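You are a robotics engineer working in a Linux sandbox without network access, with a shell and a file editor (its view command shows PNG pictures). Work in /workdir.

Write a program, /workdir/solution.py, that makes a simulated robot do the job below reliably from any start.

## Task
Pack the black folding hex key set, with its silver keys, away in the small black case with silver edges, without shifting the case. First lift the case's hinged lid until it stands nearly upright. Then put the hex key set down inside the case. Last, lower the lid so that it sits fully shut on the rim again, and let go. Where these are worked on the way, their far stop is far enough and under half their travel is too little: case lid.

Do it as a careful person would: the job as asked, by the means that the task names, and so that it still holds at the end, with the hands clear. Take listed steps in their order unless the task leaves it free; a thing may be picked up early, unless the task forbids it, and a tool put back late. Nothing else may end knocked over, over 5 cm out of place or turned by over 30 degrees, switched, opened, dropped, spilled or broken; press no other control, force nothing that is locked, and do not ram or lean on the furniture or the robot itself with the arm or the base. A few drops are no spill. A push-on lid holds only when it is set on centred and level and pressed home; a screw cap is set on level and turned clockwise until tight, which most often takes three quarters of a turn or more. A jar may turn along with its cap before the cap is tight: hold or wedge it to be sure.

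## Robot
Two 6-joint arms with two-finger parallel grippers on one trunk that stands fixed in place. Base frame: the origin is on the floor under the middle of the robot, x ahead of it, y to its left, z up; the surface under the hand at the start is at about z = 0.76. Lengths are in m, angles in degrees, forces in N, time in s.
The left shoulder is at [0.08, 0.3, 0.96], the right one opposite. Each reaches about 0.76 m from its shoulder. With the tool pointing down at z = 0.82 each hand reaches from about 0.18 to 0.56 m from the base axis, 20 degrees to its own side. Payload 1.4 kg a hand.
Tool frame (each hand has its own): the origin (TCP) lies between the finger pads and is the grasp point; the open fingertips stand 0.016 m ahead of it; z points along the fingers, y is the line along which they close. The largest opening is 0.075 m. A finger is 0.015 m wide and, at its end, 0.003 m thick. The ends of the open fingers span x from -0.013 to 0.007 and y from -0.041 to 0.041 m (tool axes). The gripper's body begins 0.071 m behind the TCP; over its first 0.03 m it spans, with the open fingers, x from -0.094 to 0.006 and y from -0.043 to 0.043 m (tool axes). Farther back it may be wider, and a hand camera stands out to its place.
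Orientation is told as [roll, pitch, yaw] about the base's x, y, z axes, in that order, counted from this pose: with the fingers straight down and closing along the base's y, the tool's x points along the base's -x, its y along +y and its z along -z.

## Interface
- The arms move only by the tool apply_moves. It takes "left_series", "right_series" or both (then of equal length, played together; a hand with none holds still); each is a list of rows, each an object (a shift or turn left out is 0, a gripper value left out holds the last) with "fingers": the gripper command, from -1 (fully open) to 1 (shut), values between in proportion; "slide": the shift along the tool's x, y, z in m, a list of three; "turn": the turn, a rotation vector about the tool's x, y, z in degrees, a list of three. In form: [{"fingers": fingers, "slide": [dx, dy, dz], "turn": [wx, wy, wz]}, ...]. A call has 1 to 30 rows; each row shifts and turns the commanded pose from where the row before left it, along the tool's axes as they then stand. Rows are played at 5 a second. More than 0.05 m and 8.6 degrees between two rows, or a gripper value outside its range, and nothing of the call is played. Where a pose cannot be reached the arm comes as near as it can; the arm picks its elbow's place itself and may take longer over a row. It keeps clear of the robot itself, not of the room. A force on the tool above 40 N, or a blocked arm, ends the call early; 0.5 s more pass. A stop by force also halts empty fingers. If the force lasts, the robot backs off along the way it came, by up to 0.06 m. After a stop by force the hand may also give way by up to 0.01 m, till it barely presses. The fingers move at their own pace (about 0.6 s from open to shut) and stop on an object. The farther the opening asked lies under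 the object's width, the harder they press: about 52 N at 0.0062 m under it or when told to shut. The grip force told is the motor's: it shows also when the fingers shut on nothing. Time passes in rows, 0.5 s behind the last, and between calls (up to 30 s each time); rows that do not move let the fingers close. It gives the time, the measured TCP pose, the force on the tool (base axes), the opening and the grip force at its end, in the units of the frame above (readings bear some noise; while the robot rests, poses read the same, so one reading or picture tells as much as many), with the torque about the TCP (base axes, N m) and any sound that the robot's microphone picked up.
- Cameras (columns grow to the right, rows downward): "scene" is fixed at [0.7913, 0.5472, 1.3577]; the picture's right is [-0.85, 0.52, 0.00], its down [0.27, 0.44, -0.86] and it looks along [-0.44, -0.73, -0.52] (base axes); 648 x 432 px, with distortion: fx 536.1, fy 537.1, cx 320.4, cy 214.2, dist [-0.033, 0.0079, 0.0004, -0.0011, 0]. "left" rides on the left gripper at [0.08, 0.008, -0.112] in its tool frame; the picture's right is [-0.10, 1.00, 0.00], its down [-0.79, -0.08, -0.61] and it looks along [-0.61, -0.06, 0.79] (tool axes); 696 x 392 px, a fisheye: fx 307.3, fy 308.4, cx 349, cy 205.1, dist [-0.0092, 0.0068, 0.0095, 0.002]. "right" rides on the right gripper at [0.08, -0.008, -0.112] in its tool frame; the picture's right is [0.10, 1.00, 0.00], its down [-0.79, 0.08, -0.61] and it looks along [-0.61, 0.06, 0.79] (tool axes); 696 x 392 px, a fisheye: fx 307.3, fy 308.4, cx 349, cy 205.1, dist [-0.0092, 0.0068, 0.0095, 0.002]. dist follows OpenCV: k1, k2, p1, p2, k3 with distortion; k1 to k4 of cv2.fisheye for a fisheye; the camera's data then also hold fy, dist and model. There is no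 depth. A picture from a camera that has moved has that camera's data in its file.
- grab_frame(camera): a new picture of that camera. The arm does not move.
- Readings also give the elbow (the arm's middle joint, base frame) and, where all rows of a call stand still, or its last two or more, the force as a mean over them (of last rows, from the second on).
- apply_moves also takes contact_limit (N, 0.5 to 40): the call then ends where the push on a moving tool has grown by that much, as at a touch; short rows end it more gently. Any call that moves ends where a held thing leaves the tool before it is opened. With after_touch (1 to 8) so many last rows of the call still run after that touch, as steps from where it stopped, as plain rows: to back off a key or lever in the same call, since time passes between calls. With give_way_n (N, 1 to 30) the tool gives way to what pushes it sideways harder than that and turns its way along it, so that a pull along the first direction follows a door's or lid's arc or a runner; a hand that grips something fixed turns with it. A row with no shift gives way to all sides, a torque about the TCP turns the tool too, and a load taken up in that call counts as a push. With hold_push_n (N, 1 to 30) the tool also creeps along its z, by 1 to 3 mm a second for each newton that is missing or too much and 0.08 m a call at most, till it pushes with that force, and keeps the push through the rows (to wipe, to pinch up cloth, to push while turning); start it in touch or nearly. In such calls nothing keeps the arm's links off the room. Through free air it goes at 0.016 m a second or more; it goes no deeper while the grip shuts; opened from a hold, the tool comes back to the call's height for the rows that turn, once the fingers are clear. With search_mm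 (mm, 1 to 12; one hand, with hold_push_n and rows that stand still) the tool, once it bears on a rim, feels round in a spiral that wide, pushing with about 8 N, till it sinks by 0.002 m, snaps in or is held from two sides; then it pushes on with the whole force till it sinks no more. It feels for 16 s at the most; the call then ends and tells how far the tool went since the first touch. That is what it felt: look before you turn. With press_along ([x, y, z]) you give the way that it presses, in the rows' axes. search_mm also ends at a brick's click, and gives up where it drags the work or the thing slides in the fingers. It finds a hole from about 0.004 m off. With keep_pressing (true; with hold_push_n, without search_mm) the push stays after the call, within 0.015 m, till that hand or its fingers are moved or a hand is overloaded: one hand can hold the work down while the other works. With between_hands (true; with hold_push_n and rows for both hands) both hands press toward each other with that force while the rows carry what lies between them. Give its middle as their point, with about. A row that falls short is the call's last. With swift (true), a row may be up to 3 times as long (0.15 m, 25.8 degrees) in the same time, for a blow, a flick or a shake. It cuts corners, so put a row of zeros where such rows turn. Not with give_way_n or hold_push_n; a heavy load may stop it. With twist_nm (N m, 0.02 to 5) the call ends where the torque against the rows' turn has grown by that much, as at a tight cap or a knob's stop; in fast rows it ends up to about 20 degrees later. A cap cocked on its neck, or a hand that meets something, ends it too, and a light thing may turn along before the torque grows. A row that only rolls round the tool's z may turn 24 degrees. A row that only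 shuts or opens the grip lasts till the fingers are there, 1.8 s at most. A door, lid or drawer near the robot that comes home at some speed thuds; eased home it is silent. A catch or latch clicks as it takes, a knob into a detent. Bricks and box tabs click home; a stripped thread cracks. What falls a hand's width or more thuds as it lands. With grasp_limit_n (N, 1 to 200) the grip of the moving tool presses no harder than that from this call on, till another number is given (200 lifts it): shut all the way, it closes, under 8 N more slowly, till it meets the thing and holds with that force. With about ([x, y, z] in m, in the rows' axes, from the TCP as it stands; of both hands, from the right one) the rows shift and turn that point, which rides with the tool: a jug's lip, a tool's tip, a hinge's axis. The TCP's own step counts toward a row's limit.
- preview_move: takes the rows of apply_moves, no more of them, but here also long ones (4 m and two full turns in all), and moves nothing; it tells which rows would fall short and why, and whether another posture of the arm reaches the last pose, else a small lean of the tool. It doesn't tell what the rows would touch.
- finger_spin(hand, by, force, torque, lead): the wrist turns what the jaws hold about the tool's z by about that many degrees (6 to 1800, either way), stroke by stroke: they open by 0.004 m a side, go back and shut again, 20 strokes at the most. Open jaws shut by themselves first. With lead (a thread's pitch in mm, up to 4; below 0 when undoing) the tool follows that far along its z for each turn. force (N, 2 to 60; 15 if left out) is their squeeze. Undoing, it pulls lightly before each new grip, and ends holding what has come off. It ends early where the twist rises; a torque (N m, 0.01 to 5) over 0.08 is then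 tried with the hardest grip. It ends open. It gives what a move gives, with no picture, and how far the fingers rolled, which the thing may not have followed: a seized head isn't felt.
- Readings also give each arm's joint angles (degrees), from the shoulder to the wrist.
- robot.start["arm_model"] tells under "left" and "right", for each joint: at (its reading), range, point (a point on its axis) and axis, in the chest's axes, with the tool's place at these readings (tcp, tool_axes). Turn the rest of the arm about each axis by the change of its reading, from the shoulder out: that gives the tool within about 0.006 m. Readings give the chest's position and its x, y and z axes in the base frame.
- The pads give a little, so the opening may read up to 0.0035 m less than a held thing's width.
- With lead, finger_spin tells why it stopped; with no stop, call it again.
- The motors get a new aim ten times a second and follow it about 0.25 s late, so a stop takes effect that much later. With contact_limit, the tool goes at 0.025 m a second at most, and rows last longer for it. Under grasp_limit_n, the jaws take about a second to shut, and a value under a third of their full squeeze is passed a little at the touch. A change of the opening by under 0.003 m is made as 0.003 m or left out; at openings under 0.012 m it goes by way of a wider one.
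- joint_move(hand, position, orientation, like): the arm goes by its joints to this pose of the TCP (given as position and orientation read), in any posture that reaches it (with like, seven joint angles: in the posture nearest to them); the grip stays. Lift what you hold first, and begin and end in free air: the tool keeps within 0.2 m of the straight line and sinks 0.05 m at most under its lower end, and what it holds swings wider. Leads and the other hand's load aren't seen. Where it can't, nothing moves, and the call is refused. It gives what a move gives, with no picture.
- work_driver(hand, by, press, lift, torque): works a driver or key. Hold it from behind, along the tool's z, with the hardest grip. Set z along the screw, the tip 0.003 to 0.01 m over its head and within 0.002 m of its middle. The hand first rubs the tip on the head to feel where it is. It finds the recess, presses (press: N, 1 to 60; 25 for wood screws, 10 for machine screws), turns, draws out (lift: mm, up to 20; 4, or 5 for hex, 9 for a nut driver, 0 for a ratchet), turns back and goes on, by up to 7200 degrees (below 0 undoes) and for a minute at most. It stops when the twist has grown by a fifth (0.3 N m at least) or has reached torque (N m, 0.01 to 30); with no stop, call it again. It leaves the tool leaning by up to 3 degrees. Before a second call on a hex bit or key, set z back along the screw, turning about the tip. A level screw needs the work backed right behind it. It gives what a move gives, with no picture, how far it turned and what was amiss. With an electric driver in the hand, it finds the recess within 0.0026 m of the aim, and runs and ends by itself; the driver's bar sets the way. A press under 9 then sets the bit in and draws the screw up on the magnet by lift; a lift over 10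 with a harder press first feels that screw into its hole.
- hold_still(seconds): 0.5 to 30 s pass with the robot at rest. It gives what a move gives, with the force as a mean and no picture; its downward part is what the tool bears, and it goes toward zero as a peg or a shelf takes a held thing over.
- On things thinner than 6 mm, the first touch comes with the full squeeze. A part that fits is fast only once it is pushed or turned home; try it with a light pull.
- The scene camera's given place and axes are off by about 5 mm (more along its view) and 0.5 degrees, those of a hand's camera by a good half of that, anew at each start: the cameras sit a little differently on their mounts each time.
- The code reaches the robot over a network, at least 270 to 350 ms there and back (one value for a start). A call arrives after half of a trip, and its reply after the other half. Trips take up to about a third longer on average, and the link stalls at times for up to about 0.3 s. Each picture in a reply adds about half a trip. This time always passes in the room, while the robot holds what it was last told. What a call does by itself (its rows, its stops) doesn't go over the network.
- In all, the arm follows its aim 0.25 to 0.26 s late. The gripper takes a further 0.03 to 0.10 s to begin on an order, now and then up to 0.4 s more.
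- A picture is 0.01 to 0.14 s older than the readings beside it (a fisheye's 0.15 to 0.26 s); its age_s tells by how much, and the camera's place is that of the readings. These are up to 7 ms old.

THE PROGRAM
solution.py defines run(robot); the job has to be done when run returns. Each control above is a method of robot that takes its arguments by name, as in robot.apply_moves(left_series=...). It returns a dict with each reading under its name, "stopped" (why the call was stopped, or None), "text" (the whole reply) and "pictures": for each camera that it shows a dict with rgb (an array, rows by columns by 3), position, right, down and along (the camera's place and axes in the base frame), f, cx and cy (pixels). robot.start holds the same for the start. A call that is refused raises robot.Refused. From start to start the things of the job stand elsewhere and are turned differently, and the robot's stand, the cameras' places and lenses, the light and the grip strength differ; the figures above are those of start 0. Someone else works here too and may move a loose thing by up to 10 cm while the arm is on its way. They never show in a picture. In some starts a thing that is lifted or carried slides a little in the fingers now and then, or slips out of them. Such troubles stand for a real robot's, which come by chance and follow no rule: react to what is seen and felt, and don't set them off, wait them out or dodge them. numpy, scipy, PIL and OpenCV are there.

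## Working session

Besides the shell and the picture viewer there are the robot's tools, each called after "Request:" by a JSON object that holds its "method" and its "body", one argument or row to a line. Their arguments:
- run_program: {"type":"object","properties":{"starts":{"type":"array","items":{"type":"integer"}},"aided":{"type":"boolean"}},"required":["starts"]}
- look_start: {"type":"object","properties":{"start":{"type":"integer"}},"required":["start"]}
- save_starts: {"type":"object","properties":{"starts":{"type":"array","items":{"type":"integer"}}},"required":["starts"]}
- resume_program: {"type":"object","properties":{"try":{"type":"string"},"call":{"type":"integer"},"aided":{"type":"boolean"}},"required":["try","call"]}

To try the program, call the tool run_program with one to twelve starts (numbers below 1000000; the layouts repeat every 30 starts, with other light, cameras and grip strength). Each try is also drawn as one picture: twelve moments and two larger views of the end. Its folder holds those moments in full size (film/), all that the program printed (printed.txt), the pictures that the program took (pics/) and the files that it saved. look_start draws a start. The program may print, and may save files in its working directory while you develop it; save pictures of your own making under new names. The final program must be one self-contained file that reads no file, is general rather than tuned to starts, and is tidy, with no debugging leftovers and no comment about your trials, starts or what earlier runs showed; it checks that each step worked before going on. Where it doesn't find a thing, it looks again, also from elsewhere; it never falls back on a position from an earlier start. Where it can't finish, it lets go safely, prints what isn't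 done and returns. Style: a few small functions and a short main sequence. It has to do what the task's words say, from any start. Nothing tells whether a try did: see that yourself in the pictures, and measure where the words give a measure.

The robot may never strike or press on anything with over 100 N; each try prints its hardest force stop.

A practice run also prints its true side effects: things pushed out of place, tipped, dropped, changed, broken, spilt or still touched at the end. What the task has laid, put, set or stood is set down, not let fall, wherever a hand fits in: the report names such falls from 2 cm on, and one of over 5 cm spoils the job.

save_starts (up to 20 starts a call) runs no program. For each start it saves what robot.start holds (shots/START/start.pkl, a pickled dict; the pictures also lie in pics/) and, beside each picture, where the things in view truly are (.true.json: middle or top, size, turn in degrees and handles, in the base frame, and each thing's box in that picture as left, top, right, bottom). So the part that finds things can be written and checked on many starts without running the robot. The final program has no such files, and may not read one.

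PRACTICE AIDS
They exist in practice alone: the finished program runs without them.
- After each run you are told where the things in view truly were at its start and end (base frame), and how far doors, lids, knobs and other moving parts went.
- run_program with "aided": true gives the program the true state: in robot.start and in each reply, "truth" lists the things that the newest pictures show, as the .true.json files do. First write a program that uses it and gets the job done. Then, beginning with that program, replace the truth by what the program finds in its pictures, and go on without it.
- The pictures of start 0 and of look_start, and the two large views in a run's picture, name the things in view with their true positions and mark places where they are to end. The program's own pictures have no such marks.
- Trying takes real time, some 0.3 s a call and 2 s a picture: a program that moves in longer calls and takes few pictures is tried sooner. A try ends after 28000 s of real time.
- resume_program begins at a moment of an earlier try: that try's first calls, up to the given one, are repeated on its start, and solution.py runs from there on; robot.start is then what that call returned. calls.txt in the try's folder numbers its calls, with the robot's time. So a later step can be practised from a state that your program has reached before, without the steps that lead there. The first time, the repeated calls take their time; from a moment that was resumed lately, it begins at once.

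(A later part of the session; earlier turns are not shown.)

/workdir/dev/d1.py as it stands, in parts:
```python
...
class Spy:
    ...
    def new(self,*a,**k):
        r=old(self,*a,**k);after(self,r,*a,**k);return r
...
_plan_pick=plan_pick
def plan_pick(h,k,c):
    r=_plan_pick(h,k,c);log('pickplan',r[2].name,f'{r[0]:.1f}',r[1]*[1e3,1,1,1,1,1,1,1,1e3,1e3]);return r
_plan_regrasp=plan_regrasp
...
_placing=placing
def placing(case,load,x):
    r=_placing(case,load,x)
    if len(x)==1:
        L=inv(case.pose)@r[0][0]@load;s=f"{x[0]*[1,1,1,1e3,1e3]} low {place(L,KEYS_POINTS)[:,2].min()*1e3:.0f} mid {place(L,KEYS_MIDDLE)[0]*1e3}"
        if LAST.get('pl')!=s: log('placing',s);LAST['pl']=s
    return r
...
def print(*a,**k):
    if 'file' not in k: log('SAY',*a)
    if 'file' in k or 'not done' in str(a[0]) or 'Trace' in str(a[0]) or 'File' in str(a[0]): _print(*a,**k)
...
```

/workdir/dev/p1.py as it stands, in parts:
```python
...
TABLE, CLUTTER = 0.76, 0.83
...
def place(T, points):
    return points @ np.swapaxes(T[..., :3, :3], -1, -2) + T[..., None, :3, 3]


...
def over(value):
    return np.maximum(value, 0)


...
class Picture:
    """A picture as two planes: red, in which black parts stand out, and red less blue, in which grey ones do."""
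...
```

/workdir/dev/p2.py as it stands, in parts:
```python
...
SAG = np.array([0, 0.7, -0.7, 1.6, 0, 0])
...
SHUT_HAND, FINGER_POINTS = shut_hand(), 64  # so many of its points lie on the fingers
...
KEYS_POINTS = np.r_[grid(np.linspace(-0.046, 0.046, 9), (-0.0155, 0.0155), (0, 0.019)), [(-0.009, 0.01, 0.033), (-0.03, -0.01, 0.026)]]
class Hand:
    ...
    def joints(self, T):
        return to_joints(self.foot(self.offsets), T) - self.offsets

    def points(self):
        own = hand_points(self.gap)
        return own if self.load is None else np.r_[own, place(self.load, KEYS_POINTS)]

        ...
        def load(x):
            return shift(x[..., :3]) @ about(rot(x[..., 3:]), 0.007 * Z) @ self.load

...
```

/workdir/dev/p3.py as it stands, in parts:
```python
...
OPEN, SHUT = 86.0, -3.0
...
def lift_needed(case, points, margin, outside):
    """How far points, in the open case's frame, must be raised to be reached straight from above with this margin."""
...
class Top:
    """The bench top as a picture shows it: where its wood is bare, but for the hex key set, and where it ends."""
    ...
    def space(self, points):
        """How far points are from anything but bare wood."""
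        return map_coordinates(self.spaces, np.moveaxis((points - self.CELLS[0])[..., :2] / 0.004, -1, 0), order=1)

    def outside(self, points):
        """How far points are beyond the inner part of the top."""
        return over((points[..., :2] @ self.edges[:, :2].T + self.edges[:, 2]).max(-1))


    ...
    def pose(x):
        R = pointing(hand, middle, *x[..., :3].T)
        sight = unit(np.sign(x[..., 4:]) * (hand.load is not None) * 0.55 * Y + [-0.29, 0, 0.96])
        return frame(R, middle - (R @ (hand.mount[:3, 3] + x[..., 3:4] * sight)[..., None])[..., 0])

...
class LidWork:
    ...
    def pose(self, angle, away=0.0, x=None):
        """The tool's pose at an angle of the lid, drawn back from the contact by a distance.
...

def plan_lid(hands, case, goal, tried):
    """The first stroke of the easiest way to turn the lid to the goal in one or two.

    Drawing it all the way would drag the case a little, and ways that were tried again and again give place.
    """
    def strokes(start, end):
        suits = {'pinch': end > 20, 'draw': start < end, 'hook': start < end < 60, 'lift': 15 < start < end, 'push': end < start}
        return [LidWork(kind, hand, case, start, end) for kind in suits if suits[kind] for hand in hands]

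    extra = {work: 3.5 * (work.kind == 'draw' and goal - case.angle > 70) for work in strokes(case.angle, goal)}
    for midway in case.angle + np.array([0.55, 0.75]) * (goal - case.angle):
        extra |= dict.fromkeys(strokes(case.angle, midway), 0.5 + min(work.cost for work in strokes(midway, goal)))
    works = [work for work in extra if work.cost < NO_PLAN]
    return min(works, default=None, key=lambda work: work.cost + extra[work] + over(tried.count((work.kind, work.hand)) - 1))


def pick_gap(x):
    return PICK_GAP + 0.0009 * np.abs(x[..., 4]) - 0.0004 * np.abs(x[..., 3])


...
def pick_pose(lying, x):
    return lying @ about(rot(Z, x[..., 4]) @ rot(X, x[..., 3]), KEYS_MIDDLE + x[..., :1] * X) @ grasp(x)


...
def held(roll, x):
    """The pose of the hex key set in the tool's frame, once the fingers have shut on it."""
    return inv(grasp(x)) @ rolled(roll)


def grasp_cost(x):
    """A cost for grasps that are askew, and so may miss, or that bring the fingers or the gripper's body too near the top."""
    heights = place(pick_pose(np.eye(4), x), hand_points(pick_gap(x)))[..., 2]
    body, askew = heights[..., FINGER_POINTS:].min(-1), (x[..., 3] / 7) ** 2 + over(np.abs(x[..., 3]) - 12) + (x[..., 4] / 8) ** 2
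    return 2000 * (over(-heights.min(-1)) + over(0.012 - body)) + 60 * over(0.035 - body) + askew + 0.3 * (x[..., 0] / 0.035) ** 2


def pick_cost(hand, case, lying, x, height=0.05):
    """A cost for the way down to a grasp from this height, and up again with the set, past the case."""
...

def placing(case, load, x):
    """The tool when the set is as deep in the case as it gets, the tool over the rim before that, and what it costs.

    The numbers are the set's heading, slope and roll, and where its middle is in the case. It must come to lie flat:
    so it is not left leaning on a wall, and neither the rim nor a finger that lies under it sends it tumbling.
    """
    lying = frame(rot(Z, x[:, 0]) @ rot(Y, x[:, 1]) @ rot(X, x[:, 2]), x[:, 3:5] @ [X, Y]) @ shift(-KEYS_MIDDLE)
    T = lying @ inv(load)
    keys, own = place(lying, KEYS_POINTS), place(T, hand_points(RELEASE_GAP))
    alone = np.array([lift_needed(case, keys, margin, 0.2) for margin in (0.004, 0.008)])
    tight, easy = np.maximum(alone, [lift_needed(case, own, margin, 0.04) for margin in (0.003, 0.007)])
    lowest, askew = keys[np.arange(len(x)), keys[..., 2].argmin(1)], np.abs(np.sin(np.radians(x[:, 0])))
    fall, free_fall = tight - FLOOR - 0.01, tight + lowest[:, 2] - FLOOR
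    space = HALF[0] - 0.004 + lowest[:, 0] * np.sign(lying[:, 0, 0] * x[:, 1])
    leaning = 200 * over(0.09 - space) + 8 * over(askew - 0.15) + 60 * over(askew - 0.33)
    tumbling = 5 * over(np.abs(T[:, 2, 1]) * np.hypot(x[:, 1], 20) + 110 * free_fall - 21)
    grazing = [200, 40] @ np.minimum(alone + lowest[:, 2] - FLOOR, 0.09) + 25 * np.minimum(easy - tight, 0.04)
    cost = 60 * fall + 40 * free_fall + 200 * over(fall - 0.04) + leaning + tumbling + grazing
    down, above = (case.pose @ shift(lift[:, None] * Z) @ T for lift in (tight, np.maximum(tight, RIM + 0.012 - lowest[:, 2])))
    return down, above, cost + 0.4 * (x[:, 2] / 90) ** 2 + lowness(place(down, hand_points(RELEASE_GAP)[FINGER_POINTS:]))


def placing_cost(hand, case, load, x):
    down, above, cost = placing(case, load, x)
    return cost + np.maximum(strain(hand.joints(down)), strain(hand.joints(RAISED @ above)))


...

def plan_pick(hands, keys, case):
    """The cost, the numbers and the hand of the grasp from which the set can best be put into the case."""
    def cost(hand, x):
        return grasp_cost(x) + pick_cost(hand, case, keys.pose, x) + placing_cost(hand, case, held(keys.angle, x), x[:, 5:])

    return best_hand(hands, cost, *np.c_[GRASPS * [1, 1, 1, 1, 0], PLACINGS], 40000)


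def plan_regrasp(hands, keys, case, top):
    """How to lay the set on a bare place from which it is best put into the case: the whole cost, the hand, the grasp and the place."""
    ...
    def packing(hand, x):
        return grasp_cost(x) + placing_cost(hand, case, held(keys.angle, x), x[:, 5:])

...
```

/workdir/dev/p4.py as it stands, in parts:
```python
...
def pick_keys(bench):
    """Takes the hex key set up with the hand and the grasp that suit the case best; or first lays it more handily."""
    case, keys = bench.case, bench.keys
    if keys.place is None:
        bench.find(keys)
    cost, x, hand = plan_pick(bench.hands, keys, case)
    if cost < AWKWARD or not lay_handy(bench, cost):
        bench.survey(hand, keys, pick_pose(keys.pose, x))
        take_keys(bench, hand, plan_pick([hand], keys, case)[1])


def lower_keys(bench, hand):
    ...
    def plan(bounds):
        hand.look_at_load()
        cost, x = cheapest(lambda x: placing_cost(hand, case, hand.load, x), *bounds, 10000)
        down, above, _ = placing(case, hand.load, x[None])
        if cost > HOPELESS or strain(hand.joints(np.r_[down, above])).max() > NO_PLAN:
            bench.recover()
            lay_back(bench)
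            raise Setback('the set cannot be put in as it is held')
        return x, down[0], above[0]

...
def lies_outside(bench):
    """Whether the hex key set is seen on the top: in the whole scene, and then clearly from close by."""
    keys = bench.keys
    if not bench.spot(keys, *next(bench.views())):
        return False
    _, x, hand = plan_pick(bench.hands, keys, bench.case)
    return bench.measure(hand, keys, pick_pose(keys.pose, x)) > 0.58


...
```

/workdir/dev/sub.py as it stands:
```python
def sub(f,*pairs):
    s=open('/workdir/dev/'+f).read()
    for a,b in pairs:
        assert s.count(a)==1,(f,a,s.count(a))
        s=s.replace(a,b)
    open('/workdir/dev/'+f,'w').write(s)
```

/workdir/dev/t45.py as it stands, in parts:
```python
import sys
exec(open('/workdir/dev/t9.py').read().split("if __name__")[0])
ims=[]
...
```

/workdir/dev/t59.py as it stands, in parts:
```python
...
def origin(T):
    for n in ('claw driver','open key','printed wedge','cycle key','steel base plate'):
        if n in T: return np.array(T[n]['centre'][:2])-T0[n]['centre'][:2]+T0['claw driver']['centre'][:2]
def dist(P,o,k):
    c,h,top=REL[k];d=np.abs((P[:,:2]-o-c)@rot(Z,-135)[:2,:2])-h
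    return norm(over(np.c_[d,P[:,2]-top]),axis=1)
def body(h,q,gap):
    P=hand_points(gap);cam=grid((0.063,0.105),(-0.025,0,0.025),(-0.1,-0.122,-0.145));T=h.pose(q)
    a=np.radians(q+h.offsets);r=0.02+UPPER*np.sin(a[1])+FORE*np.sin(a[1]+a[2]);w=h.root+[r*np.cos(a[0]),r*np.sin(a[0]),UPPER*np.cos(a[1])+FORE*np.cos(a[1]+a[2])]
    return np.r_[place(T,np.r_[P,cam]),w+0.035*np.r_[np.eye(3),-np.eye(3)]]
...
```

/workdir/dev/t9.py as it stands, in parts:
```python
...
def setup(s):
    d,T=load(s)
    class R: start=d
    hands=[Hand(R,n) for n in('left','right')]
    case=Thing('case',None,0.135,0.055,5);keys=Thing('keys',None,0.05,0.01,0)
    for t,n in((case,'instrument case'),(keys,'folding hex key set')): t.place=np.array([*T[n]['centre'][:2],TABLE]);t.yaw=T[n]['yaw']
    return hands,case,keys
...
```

```bash
cd /workdir; cat dev/t59.py; echo ------; cat dev/t42.py; echo -----; cat dev/t44.py; echo ----; cat dev/t49.py; echo; diff dev/old/031/p3.py dev/p3.py; diff dev/old/031/p4.py dev/p4.py
```

```text
# least distance of hand and wrist to the other things, from the joint logs
from t9 import *
import pickle,glob
T0=load(0)[1];REL={'pad':(np.array([0,0]),(0.085,0.055),0.826),'cyl':(np.array([0.152,-0.046]),(0.033,0.033),0.87),'sock':(np.array([0.171,0.468]),(0.009,0.009),0.788)}
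def origin(T):
    for n in ('claw driver','open key','printed wedge','cycle key','steel base plate'):
        if n in T: return np.array(T[n]['centre'][:2])-T0[n]['centre'][:2]+T0['claw driver']['centre'][:2]
def dist(P,o,k):
    c,h,top=REL[k];d=np.abs((P[:,:2]-o-c)@rot(Z,-135)[:2,:2])-h
    return norm(over(np.c_[d,P[:,2]-top]),axis=1)
def body(h,q,gap):
    P=hand_points(gap);cam=grid((0.063,0.105),(-0.025,0,0.025),(-0.1,-0.122,-0.145));T=h.pose(q)
    a=np.radians(q+h.offsets);r=0.02+UPPER*np.sin(a[1])+FORE*np.sin(a[1]+a[2]);w=h.root+[r*np.cos(a[0]),r*np.sin(a[0]),UPPER*np.cos(a[1])+FORE*np.cos(a[1]+a[2])]
    return np.r_[place(T,np.r_[P,cam]),w+0.035*np.r_[np.eye(3),-np.eye(3)]]
if __name__=='__main__':
 for run in sorted(glob.glob('../runs/0*')):
    if int(run[8:11])<int(sys.argv[1]): continue
    try: J=pickle.load(open(run+'/joints.pkl','rb'))
    except Exception: continue
    s=int(run.split('start')[1])%30;hands,case,keys=setup(s);o=origin(load(s)[1]);out=[]
    for k in REL:
        best=(9,)
        for i,(name,kind,aim,read,goal,F,gap,ld) in enumerate(J):
            P=body(hands[name=='right'],read,gap);d=dist(P,o,k)
            if d.min()<best[0]: best=(d.min(),i,name[0],'load' if ld else f'gap{gap*1e3:.0f}',int(d.argmin()))
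        if best[0]<0.03: out.append(f'{k} {best[0]*1e3:.0f} {best[1:]}')
    if out: print(run[8:],f'L{s}',*out)
------
from drop import *
from common import load as ld
for s in map(int,sys.argv[1:]):
    hands,case,keys=setup(s);case.angle=86
    for h in hands: h.offsets=SAG
    def rep(tag):
        c,x,h=plan_pick(hands,keys,case);load=held(0,x);down,above,pc=placing(case,load,x[None,5:]);T=inv(case.pose)@down[0]
        print(s,tag,h.name[0],f'{c:.1f} {pc[0]:.1f} low {place(T@load,KEYS_POINTS)[:,2].min()*1e3:.0f}',(x*[1e3,1,1,1,1,1,1,1,1e3,1e3]).round().astype(int),trial(T,load),flush=True);return c
    if rep('')>12:
        c,h,x,lying=plan_regrasp(hands,keys,case,Top(Picture(ld(s)[0]['pictures']['scene']),keys));keys.place,keys.yaw=lying[:3,3],x[7];rep(f'   staged {c:.1f} {x[1:5].round()}')
-----
from t9 import *
def low(w):
    o=[]
    for a,away in [(w.start,0.04),(w.start,0),(over(w.goal),0),(over(w.goal),0.035),((w.start+over(w.goal))/2,0)]:
        T=w.pose(over(a),away);q=w.hand.joints(T);wr=0.96+UPPER*np.cos(np.radians(q[1]))+FORE*np.cos(np.radians(q[1]+q[2]))
        o.append([place(T,hand_points(w.gap))[:,2].min(),wr-0.035])
    return (np.min(o,0)*1e3).round().astype(int)
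for s in range(int(sys.argv[1]),int(sys.argv[2])):
    hands,case,keys=setup(s);o=[]
    for a,goal in((0,OPEN),(47,OPEN),(72,OPEN),(88,SHUT)):
        case.angle=a;w=plan_lid(hands,case,goal,[])
        o.append('none' if w is None else f"{w.kind[:4]} {w.hand.name[0]} {w.cost:.1f} g{w.goal:.0f} p{w.numbers[1]:.0f} {low(w).min()}".ljust(30))
    print(f'{s:2}',*o,flush=True)
----
# looks at a set that lies rolled: score for each roll and way round
from t46 import *
import glob
tiles=[]
for run in sorted(glob.glob('/workdir/runs/02[1-9]_*')):
  try: L=list(looks(run))
  except Exception as e: continue
  for r,d,h in L:
    name,p,yaw,a=r['thing'];T=r['truth'];t=T.get('folding hex key set')
    if name=='case' or not t or t['tilt']<30 or t['centre'][2]<0.7 or not hasattr(h,'play_left'): continue
    if np.linalg.norm(np.array(t['centre'][:2])-p[:2])>0.04: continue
    h.robot=Fake(d,h.name);sc=[]
    for roll in (0,90,-90,180):
      for f in (0,180):
        th=mk(name);th.place,th.yaw,th.angle,th.only_spotted=p,t['yaw']+f,roll,False;sc.append(copy.copy(h).look(th,r['doubt'],[roll],hid(r['others'])) or 0)
    print(run[14:],r['n'],r['doubt'],'t',t['tilt'],'took',r['after'][2],np.round(sc,2),flush=True)

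186c186
<             own = 20 * over(axes[:, 1, 2] - 0.1) + 100 * (0.009 - x[:, 5]) + (self.start > 20) if self.kind == 'draw' else 3 * (self.goal > 60)
---
>             own = 20 * over(axes[:, 1, 2] - 0.1) + 100 * (0.009 - x[:, 5]) + (self.start > 20) if self.kind == 'draw' else 3 * (self.goal > 60) + (x[:, 0] / 3) ** 2
189c189
<             return 2 + 10 * over(-axes[:, 2, 2] - 0.1) ** 2 + 10 * over(-axes[:, 2, 0] - 0.1) ** 2 + 3 * over(0.6 - axes[:, 1, 2])
---
>             return 1.6 + 10 * over(-axes[:, 2, 2] - 0.1) ** 2 + 10 * over(-axes[:, 2, 0] - 0.1) ** 2 + 3 * over(0.6 - axes[:, 1, 2])
194c194,197
<     """The first stroke of the easiest way to turn the lid to the goal in one or two; ways tried again and again give place."""
---
>     """The first stroke of the easiest way to turn the lid to the goal in one or two.
> 
>     Drawing it all the way would drag the case a little, and ways that were tried again and again give place.
>     """
199,202c202,206
<     half = 0.55 * goal + 0.45 * case.angle
<     rest = min(work.cost for work in strokes(half, goal)) + 0.5
<     works = [work for work in strokes(case.angle, goal) + strokes(case.angle, half) if work.cost < NO_PLAN]
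<     return min(works, default=None, key=lambda work: work.cost + rest * (work.goal != goal) + over(tried.count((work.kind, work.hand)) - 1))
---
>     extra = {work: 3.5 * (work.kind == 'draw' and goal - case.angle > 70) for work in strokes(case.angle, goal)}
>     for midway in case.angle + np.array([0.55, 0.75]) * (goal - case.angle):
>         extra |= dict.fromkeys(strokes(case.angle, midway), 0.5 + min(work.cost for work in strokes(midway, goal)))
>     works = [work for work in extra if work.cost < NO_PLAN]
>     return min(works, default=None, key=lambda work: work.cost + extra[work] + over(tried.count((work.kind, work.hand)) - 1))
276c276
<         turn_lid(bench, OPEN, 6)
---
>         turn_lid(bench, OPEN, 5)
306c306
< STEPS = [('finding the things', 6, find_things), ('opening the lid', 10, turn_lid, OPEN, 6),
---
> STEPS = [('finding the things', 6, find_things), ('opening the lid', 10, turn_lid, OPEN, 5),
```

```bash
cd /workdir/dev; export OMP_NUM_THREADS=1 OPENBLAS_NUM_THREADS=1
python3 - <<'E'
import re
old=open('old/031/p3.py').read();new=open('p3.py').read()
f=lambda s:s[s.index('def plan_lid('):s.index('def pick_gap(')]
open('p3.py','w').write(new.replace(f(new),f(old)))
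E
sed -n 190,205p p3.py; cat t9.py; cat drop.py | head -60; cat common.py; python3 t59.py 28
```

```text
        return (4 if self.kind == 'lift' else 2) * over(0.6 - axes[:, 2, 2] * (1 if self.kind == 'lift' else -1)) ** 2


def plan_lid(hands, case, goal, tried):
    """The first stroke of the easiest way to turn the lid to the goal in one or two; ways tried again and again give place."""
    def strokes(start, end):
        suits = {'pinch': end > 20, 'draw': start < end, 'hook': start < end < 60, 'lift': 15 < start < end, 'push': end < start}
        return [LidWork(kind, hand, case, start, end) for kind in suits if suits[kind] for hand in hands]

    half = 0.55 * goal + 0.45 * case.angle
    rest = min(work.cost for work in strokes(half, goal)) + 0.5
    works = [work for work in strokes(case.angle, goal) + strokes(case.angle, half) if work.cost < NO_PLAN]
    return min(works, default=None, key=lambda work: work.cost + rest * (work.goal != goal) + over(tried.count((work.kind, work.hand)) - 1))


def pick_gap(x):
import sys,time; sys.path.insert(0,'/workdir/dev')
exec(''.join(open(f'/workdir/dev/p{i}.py').read() for i in(1,2,3)))
from common import load
np.set_printoptions(suppress=True,linewidth=200,formatter={'float':lambda v:f'{v:.3g}' if abs(v)>=1 else f'{v:.2f}'})
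def setup(s):
    d,T=load(s)
    class R: start=d
    hands=[Hand(R,n) for n in('left','right')]
    case=Thing('case',None,0.135,0.055,5);keys=Thing('keys',None,0.05,0.01,0)
    for t,n in((case,'instrument case'),(keys,'folding hex key set')): t.place=np.array([*T[n]['centre'][:2],TABLE]);t.yaw=T[n]['yaw']
    return hands,case,keys
if __name__=='__main__':
  for s in range(int(sys.argv[1]),int(sys.argv[2])):
    hands,case,keys=setup(s);out=f'{s:2d}';t=time.time()
    for a,g in((0,OPEN),(84,SHUT)):
        case.angle=a
        try: w=plan_lid(hands,case,g);out+=f' |{w.kind} {w.hand.name[0]} {w.cost:.1f} {w.goal:.0f} {w.numbers[:4].round(1)}'
        except Setback: out+=' |NONE'
    print(out,f'{time.time()-t:.0f}s')
# own rough model of the set falling into the case (case frame)
from t9 import *
import mujoco
def mesh(n,pts): return f'<mesh name="{n}" vertex="{" ".join(f"{v:.5f}" for v in np.ravel(pts))}"/>'
def build(mu):
    A=[];F={}
    for s in(-1,1):
        tip = grid((0.0073, -0.0042), (0, s * 0.0025), [0.0135]);mid = grid((0.0078, -0.033), (s * 0.0003, s * 0.0069), [-0.015]);top=grid((0.0085, -0.075), (s * 0.0008, s * 0.0216), [-0.052])
        A+=[mesh(f'a{s}',np.r_[tip,mid]),mesh(f'b{s}',np.r_[mid,top])]
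        F[s]=f'<body mocap="true"><geom type="mesh" mesh="a{s}" friction="1.2"/><geom type="mesh" mesh="b{s}" friction="1"/></body>'
        o=[(-0.046, 0.003), (-0.043, 0), (0.042, 0), (0.047, 0.005), (0.047, 0.0135), (0.042, 0.0185), (-0.043, 0.0185), (-0.046, 0.0155)]
        A.append(mesh(f's{s}',[(x, s * y, z) for x, z in o for y in (0.0113, 0.0154)]))
    A.append(mesh('k',np.r_[grid([0.0434], (-0.0095, 0.0095), (0.006, 0.0173)), grid([-0.009], [0.0095], (0.0295, 0.0325)),grid([-0.029], [-0.0095], (0.02, 0.025))]))
    W=''.join(f'<geom type="box" pos="{p}" size="{s}"/>' for p,s in[('0 0 -0.006','.0675 .0376 .01'),('.0655 0 .045','.002 .0376 .045'),('-.0655 0 .045','.002 .0376 .045'),('0 .0356 .045','.0675 .002 .045'),('0 -.0356 .045','.0675 .002 .045'),('.003 .048 .128','.0675 .01 .0376')])
    x=f'''<mujoco><option timestep="0.001" cone="elliptic" impratio="5"/><default><geom friction="{mu}" solref="0.006 1"/></default><asset>{"".join(A)}</asset><worldbody><geom type="plane" size="1 1 1"/>{W}{F[-1]}{F[1]}
<body><freejoint/><geom type="mesh" mesh="s-1" mass=".015"/><geom type="mesh" mesh="s1" mass=".015"/><geom type="box" pos="0.001 0 .00125" size=".0405 .0144 .00125" mass=".01"/><geom type="mesh" mesh="k" mass=".05"/></body></worldbody></mujoco>'''
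    m=mujoco.MjModel.from_xml_string(x);return m,mujoco.MjData(m)
MS=[build(mu) for mu in(0.4,0.7,1.0)]
quat=lambda R:Rotation.from_matrix(R).as_quat()[[3,0,1,2]]
def drop(T,load,k=1,gap=RELEASE_GAP):
    """T: tool in the case's frame. Gives the top of the set at the end (9 if outside)."""
    m,d=MS[k];mujoco.mj_resetData(m,d);L=T@load;d.qpos[:3]=L[:3,3];d.qpos[3:]=quat(L[:3,:3])
    for t in np.arange(0,2.0,0.004):
        g=min(0.0316+0.1*t,gap)
        for i,s in enumerate((-1,1)): d.mocap_pos[i]=T[:3,3]+s*g/2*T[:3,1]+Z*0.08*max(t-0.8,0);d.mocap_quat[i]=quat(T[:3,:3]) if t==0 else d.mocap_quat[i]
        mujoco.mj_step(m,d,4)
        if t>0.3 and abs(d.qvel).max()<0.002 and d.qpos[2]<0.03: break
    L=frame(Rotation.from_quat(d.qpos[3:][[1,2,3,0]]).as_matrix(),d.qpos[:3]);P=place(L,KEYS_POINTS)
    return P[:,2].max() if (abs(place(L,KEYS_MIDDLE)[0,:2])<HALF).all() else 9
def trial(T,load,n=24,sp=0.003,sa=2,gap=RELEASE_GAP):
    o=[]
    for i in range(n):
        E=shift(RANDOM.normal(0,sp,3))@about(rot(RANDOM.normal(0,sa,3)),T[:3,3])
        o.append(drop(E@T,about(rot(Y,RANDOM.normal(0,3)),0.007*Z)@load,i%3,gap))
    o=np.array(o);return f'flat {(o<0.05).mean():.2f} lean {((o>=0.05)&(o<0.088)).mean():.2f} block {((o>=0.088)&(o<9)).mean():.2f} out {(o==9).mean():.2f}'
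if __name__=='__main__':
  for s in map(int,sys.argv[1:]):
    hands,case,keys=setup(s);case.angle=86
    for h in hands: h.offsets=SAG
    for rep in range(2):
        c,x,h=plan_pick(hands,keys,case);load=held(0,x);down,above,pc=placing(case,load,x[None,4:]);T=inv(case.pose)@down[0]
        print(s,h.name[0],f'{c:.1f} low {place(T@load,KEYS_POINTS)[:,2].min()*1e3:.0f}',(x*[1e3,1,1,1,1,1,1,1e3,1e3]).round().astype(int),trial(T,load),flush=True)
import pickle, json, numpy as np, cv2, glob
def load(s):
    d=pickle.load(open(f'/workdir/shots/{s}/start.pkl','rb'))
    T={}
    for c in ['scene','left','right']:
        for t in json.load(open(f'/workdir/shots/{s}/pics/000_{c}.true.json'))['things']:
            T.setdefault(t['name'],dict(t)); T[t['name']]['box_'+c]=t.get('box')
    return d,T
028_start60 L0 pad 2 (75, 'r', 'gap0', 126)
028_start62 L2 pad 0 (47, 'r', 'gap0', 153) cyl 17 (46, 'r', 'gap0', 113)
028_start65 L5 pad 23 (28, 'r', 'gap0', 64)
029_start62 L2 pad 9 (63, 'r', 'load', 140)
030_start84 L24 sock 17 (45, 'l', 'gap48', 6)
032_start100 L10 pad 0 (62, 'r', 'load', 127)
033_start122 L2 pad 4 (63, 'r', 'load', 143)
033_start128 L8 sock 8 (7, 'l', 'gap34', 126)
033_start129 L9 pad 0 (98, 'r', 'load', 125)
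033_start130 L10 pad 2 (78, 'r', 'load', 144)
033_start143 L23 sock 7 (86, 'l', 'gap47', 1)
```

View /workdir/start0/pics/000_scene.png

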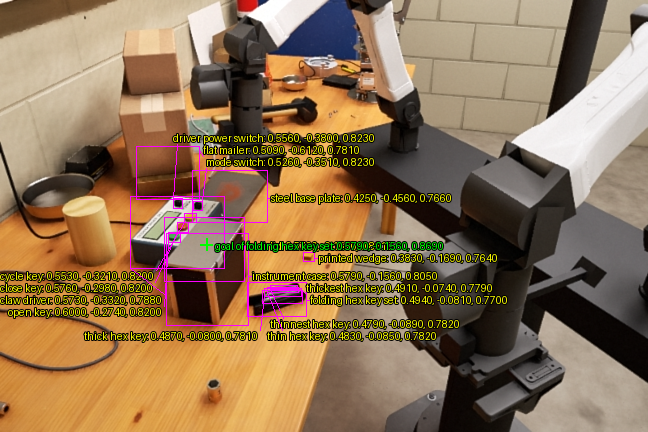

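```bash
cd /workdir/dev; export OMP_NUM_THREADS=1 OPENBLAS_NUM_THREADS=1
cat > t60.py <<'E'
from t59 import *
for run in sys.argv[1:]:
    J=pickle.load(open(f'../runs/{run}/joints.pkl','rb'));s=int(run.split('start')[1])%30;hands,case,keys=setup(s);o=origin(load(s)[1]);print(run,'case',case.place*1e3,case.yaw,'pad',o*1e3)
    for i,(name,kind,aim,read,goal,F,gap,ld) in enumerate(J):
        h=hands[name=='right'];P=body(h,read,gap);d=dist(P,o,'pad')
        if d.min()<0.022: print('  ',i,name[0],kind,'load' if ld else f'gap{gap*1e3:.0f}',f'd{d.min()*1e3:.0f} pt{d.argmin()} z{P[d.argmin(),2]*1e3:.0f}','tcp',(h.pose(read)[:3,3]*1e3).round(),'in case',(place(inv(case.pose),h.pose(read)[:3,3])[0]*1e3).round(),read.round())
E
python3 t60.py 028_start60 028_start62 029_start62 032_start100 033_start122 033_start129 033_start130
```

```text
028_start60 case [579 -156 760] -135.0 pad [573 -332]
   73 r j gap0 d17 pt142 z843 tcp [651 -238 917] in case [7 109 157] [-8 60 37 33 71 -52]
   74 r f gap0 d8 pt124 z834 tcp [646 -228 910] in case [3 98 150] [-7 58 42 27 70 -50]
   75 r f gap0 d2 pt126 z828 tcp [637 -218 903] in case [3 85 143] [-6 55 49 24 70 -54]
   76 r f gap0 d6 pt126 z832 tcp [634 -214 907] in case [2 79 147] [-6 54 50 23 70 -52]
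   77 r f gap0 d4 pt126 z830 tcp [630 -209 905] in case [1 73 145] [-5 52 54 18 70 -49]
   78 r f gap0 d8 pt126 z834 tcp [627 -206 906] in case [1 69 146] [-5 50 57 18 67 -51]
   79 r f gap0 d9 pt126 z835 tcp [622 -201 906] in case [1 63 146] [-4 49 59 18 67 -53]
   80 r f gap0 d12 pt126 z838 tcp [617 -196 908] in case [2 55 148] [-3 46 63 16 65 -55]
   81 r f gap0 d15 pt126 z841 tcp [613 -191 908] in case [0.00 49 148] [-2 44 65 15 63 -57]
   82 r f gap0 d15 pt126 z841 tcp [607 -186 907] in case [1 41 147] [-2 42 69 12 62 -58]
   83 r f gap0 d15 pt126 z841 tcp [601 -179 903] in case [1 32 143] [-0.00 41 72 11 60 -59]
   84 r f gap0 d16 pt126 z842 tcp [595 -177 900] in case [3 26 140] [0.00 38 76 8 57 -61]
   85 r f gap0 d17 pt126 z843 tcp [592 -172 899] in case [2 20 139] [1 37 78 7 56 -63]
   86 r f gap0 d14 pt126 z840 tcp [586 -168 893] in case [4 14 133] [2 36 82 4 54 -64]
   87 r f gap0 d14 pt126 z840 tcp [581 -164 889] in case [4 8 129] [3 35 85 1 51 -65]
   88 r f gap0 d13 pt126 z839 tcp [576 -159 884] in case [4 0.00 124] [5 34 88 -1 49 -67]
   89 r f gap0 d9 pt126 z835 tcp [573 -156 877] in case [4 -4 117] [6 33 90 -4 47 -68]
   90 r f gap0 d7 pt126 z833 tcp [570 -154 871] in case [5 -7 111] [6 33 92 -6 45 -70]
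   91 r f gap0 d4 pt126 z830 tcp [568 -152 864] in case [5 -11 104] [7 33 94 -9 43 -72]
   92 r f gap0 d5 pt126 z831 tcp [569 -149 863] in case [2 -12 103] [8 32 96 -12 42 -73]
   93 r f gap0 d5 pt126 z831 tcp [569 -148 862] in case [2 -12 102] [8 32 97 -13 41 -74]
   94 r f gap0 d5 pt126 z831 tcp [569 -148 862] in case [1 -12 102] [8 32 97 -14 41 -74]
   95 r f gap0 d5 pt126 z831 tcp [569 -148 861] in case [1 -13 101] [8 32 97 -14 41 -74]
   96 r f gap0 d5 pt126 z831 tcp [569 -147 861] in case [1 -13 101] [9 32 97 -14 40 -74]
   97 r f gap0 d5 pt126 z831 tcp [570 -148 861] in case [1 -12 101] [8 32 97 -15 40 -74]
   98 r f gap0 d20 pt126 z846 tcp [546 -160 872] in case [26 -20 112] [7 27 99 -6 41 -75]
028_start62 case [641 -69 760] 47.0 pad [537 -297]
   32 r f gap0 d8 pt153 z834 tcp [614 -71 910] in case [-20 18 150] [6 82 38 -70 73 100]
   34 r f gap0 d19 pt153 z845 tcp [618 -67 921] in case [-14 18 161] [6 81 38 -71 72 93]
   35 r f gap0 d16 pt153 z842 tcp [620 -63 921] in case [-10 20 161] [7 81 38 -72 70 93]
   38 r f gap0 d14 pt153 z840 tcp [608 -54 906] in case [-11 34 146] [8 79 43 -70 72 89]
   45 r j gap0 d14 pt153 z840 tcp [624 -135 915] in case [-60 -33 155] [-1 79 42 -73 75 100]
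   46 r f gap0 d8 pt153 z834 tcp [621 -121 905] in case [-52 -21 145] [1 79 45 -72 74 98]
   47 r f gap0 d0 pt153 z824 tcp [620 -114 902] in case [-47 -15 142] [2 81 42 -75 73 100]
   48 r f gap0 d0 pt153 z823 tcp [624 -112 900] in case [-43 -16 140] [2 82 41 -74 72 100]
   49 r f gap0 d0 pt153 z823 tcp [623 -110 899] in case [-42 -14 139] [2 82 42 -73 73 99]
   50 r f gap0 d0 pt153 z826 tcp [621 -99 902] in case [-36 -6 142] [3 81 43 -73 72 99]
   51 r f gap0 d3 pt153 z829 tcp [614 -90 903] in case [-34 6 143] [4 79 46 -73 71 98]
   52 r f gap0 d5 pt153 z831 tcp [607 -82 902] in case [-33 16 142] [5 77 50 -73 71 96]
   53 r f gap0 d6 pt153 z832 tcp [599 -78 901] in case [-35 24 141] [5 75 54 -74 70 95]
   54 r f gap0 d12 pt153 z838 tcp [594 -73 904] in case [-35 32 144] [6 73 57 -74 70 93]
   80 r f load d17 pt142 z831 tcp [646 -66 859] in case [6 -2 99] [16 55 50 11 30 -27]
   81 r f load d15 pt143 z841 tcp [647 -67 855] in case [6 -3 95] [16 56 50 12 30 -27]
029_start62 case [641 -69 760] 47.0 pad [537 -297]
   63 r f load d9 pt140 z835 tcp [639 -66 854] in case [1 4 94] [15 55 52 10 35 -28]
032_start100 case [606 -124 760] 71.0 pad [537 -368]
   60 r f load d20 pt146 z845 tcp [610 -116 888] in case [9 -1 128] [6 55 45 33 60 -54]
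   61 r f load d19 pt146 z844 tcp [610 -116 886] in case [9 -1 126] [6 56 45 33 60 -54]
   62 r f load d0 pt127 z817 tcp [609 -116 849] in case [9 -0.00 89] [6 58 48 28 60 -55]
033_start122 case [641 -69 760] 47.0 pad [537 -297]
   62 r f load d7 pt143 z833 tcp [641 -64 855] in case [3 4 95] [15 56 52 9 36 -28]
   63 r f load d4 pt143 z830 tcp [640 -65 852] in case [2 4 92] [15 56 53 9 36 -28]
033_start129 case [611 -161 760] 67.0 pad [537 -368]
   96 r f load d12 pt124 z838 tcp [608 -155 880] in case [5 5 120] [3 54 47 35 55 -49]
   97 r f load d12 pt124 z838 tcp [607 -155 880] in case [4 6 120] [3 54 47 35 55 -49]
   98 r f load d0 pt125 z825 tcp [610 -154 845] in case [6 4 85] [3 56 51 28 55 -48]
   99 r f load d0 pt125 z825 tcp [610 -155 844] in case [5 3 84] [3 56 51 28 55 -48]
033_start130 case [606 -124 760] 71.0 pad [537 -368]
   77 r f load d2 pt144 z819 tcp [608 -106 850] in case [18 4 90] [7 57 52 22 58 -50]
   78 r f load d2 pt144 z815 tcp [609 -106 847] in case [18 3 87] [7 57 51 22 58 -50]
```

```bash
cd /workdir/dev; export OMP_NUM_THREADS=1 OPENBLAS_NUM_THREADS=1
cat > t61.py <<'E'
# pick/placing plans with the nearest approach to the pad
import sys
src=open('/workdir/dev/t9.py').read().split("if __name__")[0]
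code=''.join(open(f'/workdir/dev/p{i}.py').read() for i in(1,2,3))
for a in sys.argv[2:]:
    o,n=a.split('=>');assert o in code,o;code=code.replace(o,n)
exec(src.replace("''.join(open(f'/workdir/dev/p{i}.py').read() for i in(1,2,3))","code"))
exec(open('/workdir/dev/t59.py').read().split("if __name__")[0].replace('from t9 import *',''))
for s in eval(sys.argv[1]):
    hands,case,keys=setup(s);case.angle=86;o=origin(load(s)[1])
    for h in hands: h.offsets=SAG
    def rep():
        c,x,h=plan_pick(hands,keys,case);ld=held(0,x);down,above,pc=placing(case,ld,x[None,5:]);T=inv(case.pose)@down[0]
        d=[min(dist(body(h,h.joints(W),0.039),o,k).min() for k in ('pad','cyl'))*1e3 for W in(down[0],pick_pose(keys.pose,x))]
        return c,f'{h.name[0]} {c:4.1f} low {place(T@ld,KEYS_POINTS)[:,2].min()*1e3:3.0f} slope {x[6]:3.0f} near {d[0]:3.0f} {d[1]:3.0f} z {place(down[0],SHUT_HAND[64:])[:,2].min()*1e3:.0f}'
    c,t=rep()
    if c>16:
        c2,h,x,lying=plan_regrasp(hands,keys,case,Top(Picture(load(s)[0]['pictures']['scene']),keys))
        if c2<0.6*c: keys.place,keys.yaw=lying[:3,3],x[7];t+=' | '+rep()[1]
    print(f'{s:2}',t,flush=True)
E
(python3 t61.py 'range(30)' > /tmp/a.txt &  python3 t61.py 'range(30)' 'margin, 0.04) for=>margin, 0.078) for' > /tmp/b.txt; wait); paste -d'\n' /tmp/a.txt /tmp/b.txt
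```

```text
 0 r  7.9 low  31 slope -19 near  41 147 z 893
 0 r  7.1 low  29 slope -20 near  43 178 z 900
 1 l  6.2 low  18 slope  42 near  68  92 z 842
 1 l  6.1 low  15 slope  50 near  83 111 z 856
 2 r 10.9 low  27 slope -48 near   0 118 z 811
 2 r 14.1 low  44 slope -37 near  23 135 z 838
 3 r  6.7 low  31 slope -20 near 101 188 z 891
 3 r  6.3 low  29 slope -24 near  73 174 z 865
 4 l 13.4 low  51 slope  18 near 148 309 z 878
 4 l 14.5 low  55 slope -15 near 108 310 z 856
 5 r  3.5 low   9 slope  49 near  75 198 z 859
 5 r  4.2 low  12 slope  42 near  73 209 z 873
 6 r  4.7 low  18 slope  29 near  62 211 z 902
 6 r  5.0 low  16 slope  31 near  59 206 z 901
 7 l  8.7 low  16 slope  50 near 269 274 z 826
 7 l 11.0 low  33 slope  48 near 279 266 z 838
 8 l 36.7 low 114 slope  49 near 409 232 z 843
 8 l 36.6 low 112 slope  50 near 408 224 z 846
 9 l 53.2 low 148 slope -50 near 164 282 z 839 | r 11.6 low  27 slope  50 near   0 140 z 805
 9 l 54.0 low 135 slope -46 near 147 260 z 841 | r 15.6 low  44 slope -44 near  14 203 z 838
10 r 14.1 low  33 slope -34 near   0 149 z 800
10 r 18.3 low  71 slope -17 near  18 179 z 838
11 l 13.5 low  34 slope -40 near 214 283 z 800
11 l 13.8 low  55 slope  11 near 211 304 z 876
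12 r  4.6 low  18 slope  36 near  58 128 z 876
12 r  4.4 low  16 slope  34 near  51 133 z 865
13 l 10.8 low  44 slope   9 near 181 346 z 861
13 l 10.7 low  58 slope  -0 near 183 334 z 860
14 l 11.3 low  54 slope   6 near 276 394 z 866
14 l 11.1 low  49 slope  11 near 263 395 z 876
15 l 10.9 low  55 slope   4 near 401 201 z 861
15 l 11.9 low  62 slope   1 near 390 204 z 857
16 l  4.3 low  17 slope -38 near 159 164 z 874
16 l  4.1 low  14 slope -44 near 164 191 z 895
17 l 18.0 low  68 slope -10 near 287 343 z 838
17 l 18.8 low  74 slope  -4 near 286 335 z 850
18 r 13.0 low  38 slope  28 near  95 127 z 813
18 r 12.8 low  56 slope  12 near 106 108 z 838
19 r  7.9 low  26 slope -36 near  73 194 z 840
19 r  7.9 low  28 slope -33 near  67 196 z 840
20 r 27.7 low  81 slope -37 near 153 240 z 800
20 r 34.1 low 112 slope -50 near 209 229 z 844
21 r  4.8 low  18 slope -36 near 120 264 z 911
21 r  3.8 low  10 slope -49 near 113 262 z 864
22 r  8.2 low  38 slope  11 near  97 122 z 891
22 r  7.4 low  43 slope   7 near  99 123 z 891
23 l 44.8 low 110 slope -50 near 224 300 z 844
23 l 46.4 low 124 slope -49 near 216 283 z 843
24 l 10.9 low  57 slope  -3 near 282 383 z 861
24 l 10.6 low  52 slope  -5 near 283 386 z 862
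25 r 34.8 low  96 slope  38 near  44 173 z 800
25 l 33.0 low 109 slope  45 near 255 172 z 849
26 r  9.0 low  42 slope  -9 near 122 123 z 886
26 r  9.6 low  48 slope  -6 near 115 123 z 877
27 l  9.7 low  18 slope -49 near 153 180 z 801
27 l 14.7 low  47 slope  43 near 163 156 z 838
28 l 55.6 low 101 slope -50 near 151 451 z 800 | r 14.3 low  36 slope  49 near 148  29 z 800
28 l 59.0 low 138 slope -38 near 162 478 z 838 | r 18.1 low  73 slope  -8 near 140  88 z 839
29 r  5.3 low  24 slope  28 near  69 181 z 901
29 r  4.8 low  16 slope  38 near  68 185 z 912
```

```bash
cd /workdir/dev; export OMP_NUM_THREADS=1 OPENBLAS_NUM_THREADS=1
mkdir -p old/034 && cp p?.py d1.py old/034/
python3 - <<'E'
from sub import sub
sub('p3.py',
('''    def outside(self, points):''','''    def level(self, points):
        """How far above the top a hand must stay at these points."""
        return np.interp(self.space(points), [0.015, 0.035], [CLUTTER + 0.008 - TABLE, 0.04])

    def outside(self, points):'''),
('def placing(case, load, x):','def placing(case, top, load, x):'),
('''    tight, easy = np.maximum(alone, [lift_needed(case, own, margin, 0.04) for margin in (0.003, 0.007)])''',
 '''    beside = top.level(place(case.pose, own))
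    tight, easy = np.maximum(alone, [lift_needed(case, own, margin, beside) for margin in (0.003, 0.007)])'''),
('''def placing_cost(hand, case, load, x):
    down, above, cost = placing(case, load, x)''','''def placing_cost(hand, case, top, load, x):
    down, above, cost = placing(case, top, load, x)'''),
('def plan_pick(hands, keys, case):','def plan_pick(hands, keys, case, top):'),
('pick_cost(hand, case, keys.pose, x) + placing_cost(hand, case, held','pick_cost(hand, case, keys.pose, x) + placing_cost(hand, case, top, held'),
('return grasp_cost(x) + placing_cost(hand, case, held','return grasp_cost(x) + placing_cost(hand, case, top, held'))
sub('p4.py',
('    cost, x, hand = plan_pick(bench.hands, keys, case)','    cost, x, hand = plan_pick(bench.hands, keys, case, bench.top)'),
('plan_pick([hand], keys, case)[1]','plan_pick([hand], keys, case, bench.top)[1]'),
('placing_cost(hand, case, hand.load, x)','placing_cost(hand, case, bench.top, hand.load, x)'),
('placing(case, hand.load, x[None])','placing(case, bench.top, hand.load, x[None])'),
('plan_pick(bench.hands, keys, bench.case)','plan_pick(bench.hands, keys, bench.case, bench.top)'))
sub('d1.py',('''def plan_pick(h,k,c):
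    r=_plan_pick(h,k,c)''','''def plan_pick(h,k,c,t):
    r=_plan_pick(h,k,c,t)'''),('''def placing(case,load,x):
    r=_placing(case,load,x)''','''def placing(case,top,load,x):
    r=_placing(case,top,load,x)'''))
sub('t61.py',('    def rep():','    top=Top(Picture(load(s)[0]["pictures"]["scene"]),keys)\n    def rep():'),('plan_pick(hands,keys,case)','plan_pick(hands,keys,case,top)'),('placing(case,ld','placing(case,top,ld'),("Top(Picture(load(s)[0]['pictures']['scene']),keys))","top)"))
E
(python3 t61.py '[2,7,9,10,11,13]' > /tmp/a.txt &  python3 t61.py '[18,20,25,27,28,17]' > /tmp/b.txt; wait); cat /tmp/a.txt /tmp/b.txt
```

```text
 2 r 13.5 low  43 slope -36 near  18 115 z 831
 7 l 10.6 low  26 slope  45 near 281 271 z 824
 9 l 54.3 low 148 slope -44 near 166 282 z 839 | r 17.6 low  60 slope  32 near  13 140 z 839
10 r 18.9 low  75 slope -17 near  21 207 z 847
11 l 13.7 low  28 slope -41 near 216 311 z 805
13 l 10.9 low  53 slope   5 near 176 334 z 863
18 r 13.4 low  59 slope  14 near  95 112 z 857
20 r 28.5 low  86 slope -34 near 147 241 z 800
25 l 32.5 low 105 slope  48 near 263 178 z 852
27 l  9.9 low  16 slope -49 near 155 186 z 811
28 l 59.6 low 130 slope -40 near 193 446 z 846 | r 18.6 low  68 slope -13 near 138  87 z 831
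17 l 18.1 low  52 slope -23 near 289 332 z 805
```

```bash
cd /workdir/dev; export OMP_NUM_THREADS=1 OPENBLAS_NUM_THREADS=1
python3 - <<'E'
from sub import sub
sub('p3.py',('[CLUTTER + 0.008 - TABLE, 0.04]','[CLUTTER + 0.012 - TABLE, 0.04]'))
E
cat > t62.py <<'E'
# lid plans with the nearest approach to other things
from t59 import *
for s in eval(sys.argv[1]):
    hands,case,keys=setup(s);o=origin(load(s)[1]);out=[]
    for a,goal in((0,OPEN),(47,OPEN),(72,OPEN),(88,SHUT),(40,SHUT)):
        case.angle=a;w=plan_lid(hands,case,goal,[])
        if w is None: out.append('none'.ljust(26));continue
        P=np.concatenate([body(w.hand,w.hand.joints(w.pose(over(an),aw)),w.gap) for an,aw in [(w.start,0.04),(w.goal,0.035)]+[(b,0) for b in np.linspace(w.start,w.goal,6)]])
        d,k=min((dist(P,o,k).min(),k) for k in REL)
        out.append(f"{w.kind[:4]} {w.hand.name[0]} {w.cost:.1f} g{w.goal:.0f} {f'{k} {d*1e3:.0f}' if d<0.03 else ''}".ljust(26))
    print(f'{s:2}',*out,flush=True)
E
(python3 t62.py 'range(15)' > /tmp/a.txt &  python3 t62.py 'range(15,30)' > /tmp/b.txt; wait); cat /tmp/a.txt /tmp/b.txt
```

```text
 0 pinc l 1.6 g47             lift l 0.0 g86             lift l 0.0 g86             push r 0.3 g-3             push r 0.0 g-3            
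 1 pinc r 1.5 g47             lift l 0.2 g86             lift l 0.1 g86             push r 0.0 g-3             push r 0.0 g-3            
 2 draw r 3.0 g86             lift r 0.9 g86 cyl 28      lift r 0.3 g86             push l 0.0 g-3             push r 0.0 g-3            
 3 pinc r 1.6 g47             lift l 0.0 g86             lift r 0.0 g86             pinc r 1.7 g38             push r 0.0 g-3            
 4 pinc l 1.6 g47             lift l 0.0 g86             lift l 0.0 g86             push r 0.6 g-3             push r 0.0 g-3            
 5 pinc r 1.5 g47             lift r 0.4 g86             lift r 0.1 g86             push l 0.0 g-3             push r 0.0 g-3            
 6 pinc l 1.6 g47             lift l 0.0 g86             lift l 0.0 g86             push r 0.2 g-3             push r 0.0 g-3            
 7 pinc r 1.6 g47             lift r 0.0 g86             lift r 0.0 g86             push l 1.4 g-3             push l 0.1 g-3            
 8 draw l 8.0 g86 sock 14     draw l 3.7 g86             draw r 3.5 g86             push l 0.0 g-3             push l 0.0 g-3            
 9 draw r 2.1 g86             draw r 3.6 g86             lift r 2.2 g86             push r 0.0 g-3             push r 0.0 g-3            
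10 draw r 2.1 g86             draw l 3.5 g86             lift r 1.8 g86             push r 0.0 g-3             push r 0.0 g-3            
11 hook l 3.5 g47             lift l 0.0 g86             lift l 0.0 g86             push r 0.5 g-3             push r 0.1 g-3            
12 pinc l 1.6 g47             lift l 0.0 g86             lift l 0.0 g86             push r 0.2 g-3             push r 0.0 g-3            
13 pinc r 1.6 g47             lift r 0.0 g86             lift r 0.0 g86             push l 0.1 g-3             push l 0.0 g-3            
14 pinc l 1.6 g47             lift r 0.0 g86             lift r 0.0 g86             push l 2.2 g-3             push l 0.1 g-3            
15 hook l 3.6 g47             lift l 0.2 g86             lift l 0.1 g86             push l 0.2 g-3             push l 0.0 g-3            
16 pinc r 1.6 g47             lift l 0.1 g86             lift r 0.0 g86             push l 0.3 g-3             push l 0.0 g-3            
17 pinc l 1.6 g47             lift r 0.0 g86             lift l 0.0 g86             pinc l 2.5 g38             push r 0.7 g-3            
18 draw l 2.0 g86             lift r 1.6 g86             lift r 0.7 g86             push l 0.0 g-3             push l 0.0 g-3            
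19 draw l 2.6 g86             lift r 0.3 g86             lift r 0.1 g86             push l 0.0 g-3             push l 0.0 g-3            
20 draw l 2.5 g86             draw l 3.5 g86             draw l 3.5 g86             push l 0.0 g-3             push l 0.0 g-3            
21 pinc l 1.6 g47             lift l 0.0 g86             lift l 0.0 g86             push r 0.1 g-3             push r 0.0 g-3            
22 pinc l 1.6 g47             lift l 0.0 g86             lift l 0.0 g86             push r 0.1 g-3             push r 0.0 g-3            
23 draw l 5.6 g86             draw l 3.5 g86             draw l 3.5 g86             push l 0.0 g-3             push l 0.0 g-3            
24 hook l 3.6 g47             lift l 0.2 g86             lift l 0.0 g86             push r 0.0 g-3             push r 0.0 g-3            
25 draw r 3.4 g86             draw r 3.5 g86             draw l 3.6 g86             push r 0.0 g-3             push l 0.0 g-3            
26 draw r 2.2 g86 pad 23      lift l 0.2 g86             lift l 0.0 g86             push r 0.0 g-3             push r 0.0 g-3            
27 draw r 2.2 g86 pad 23      lift l 0.6 g86             lift l 0.2 g86             push r 0.0 g-3             push r 0.0 g-3            
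28 draw l 3.4 g86             lift r 0.9 g86             lift r 0.3 g86             push l 0.0 g-3             push l 0.0 g-3            
29 pinc r 1.5 g47             lift r 0.9 g86             lift r 0.3 g86             push l 0.0 g-3             push r 0.0 g-3            
```

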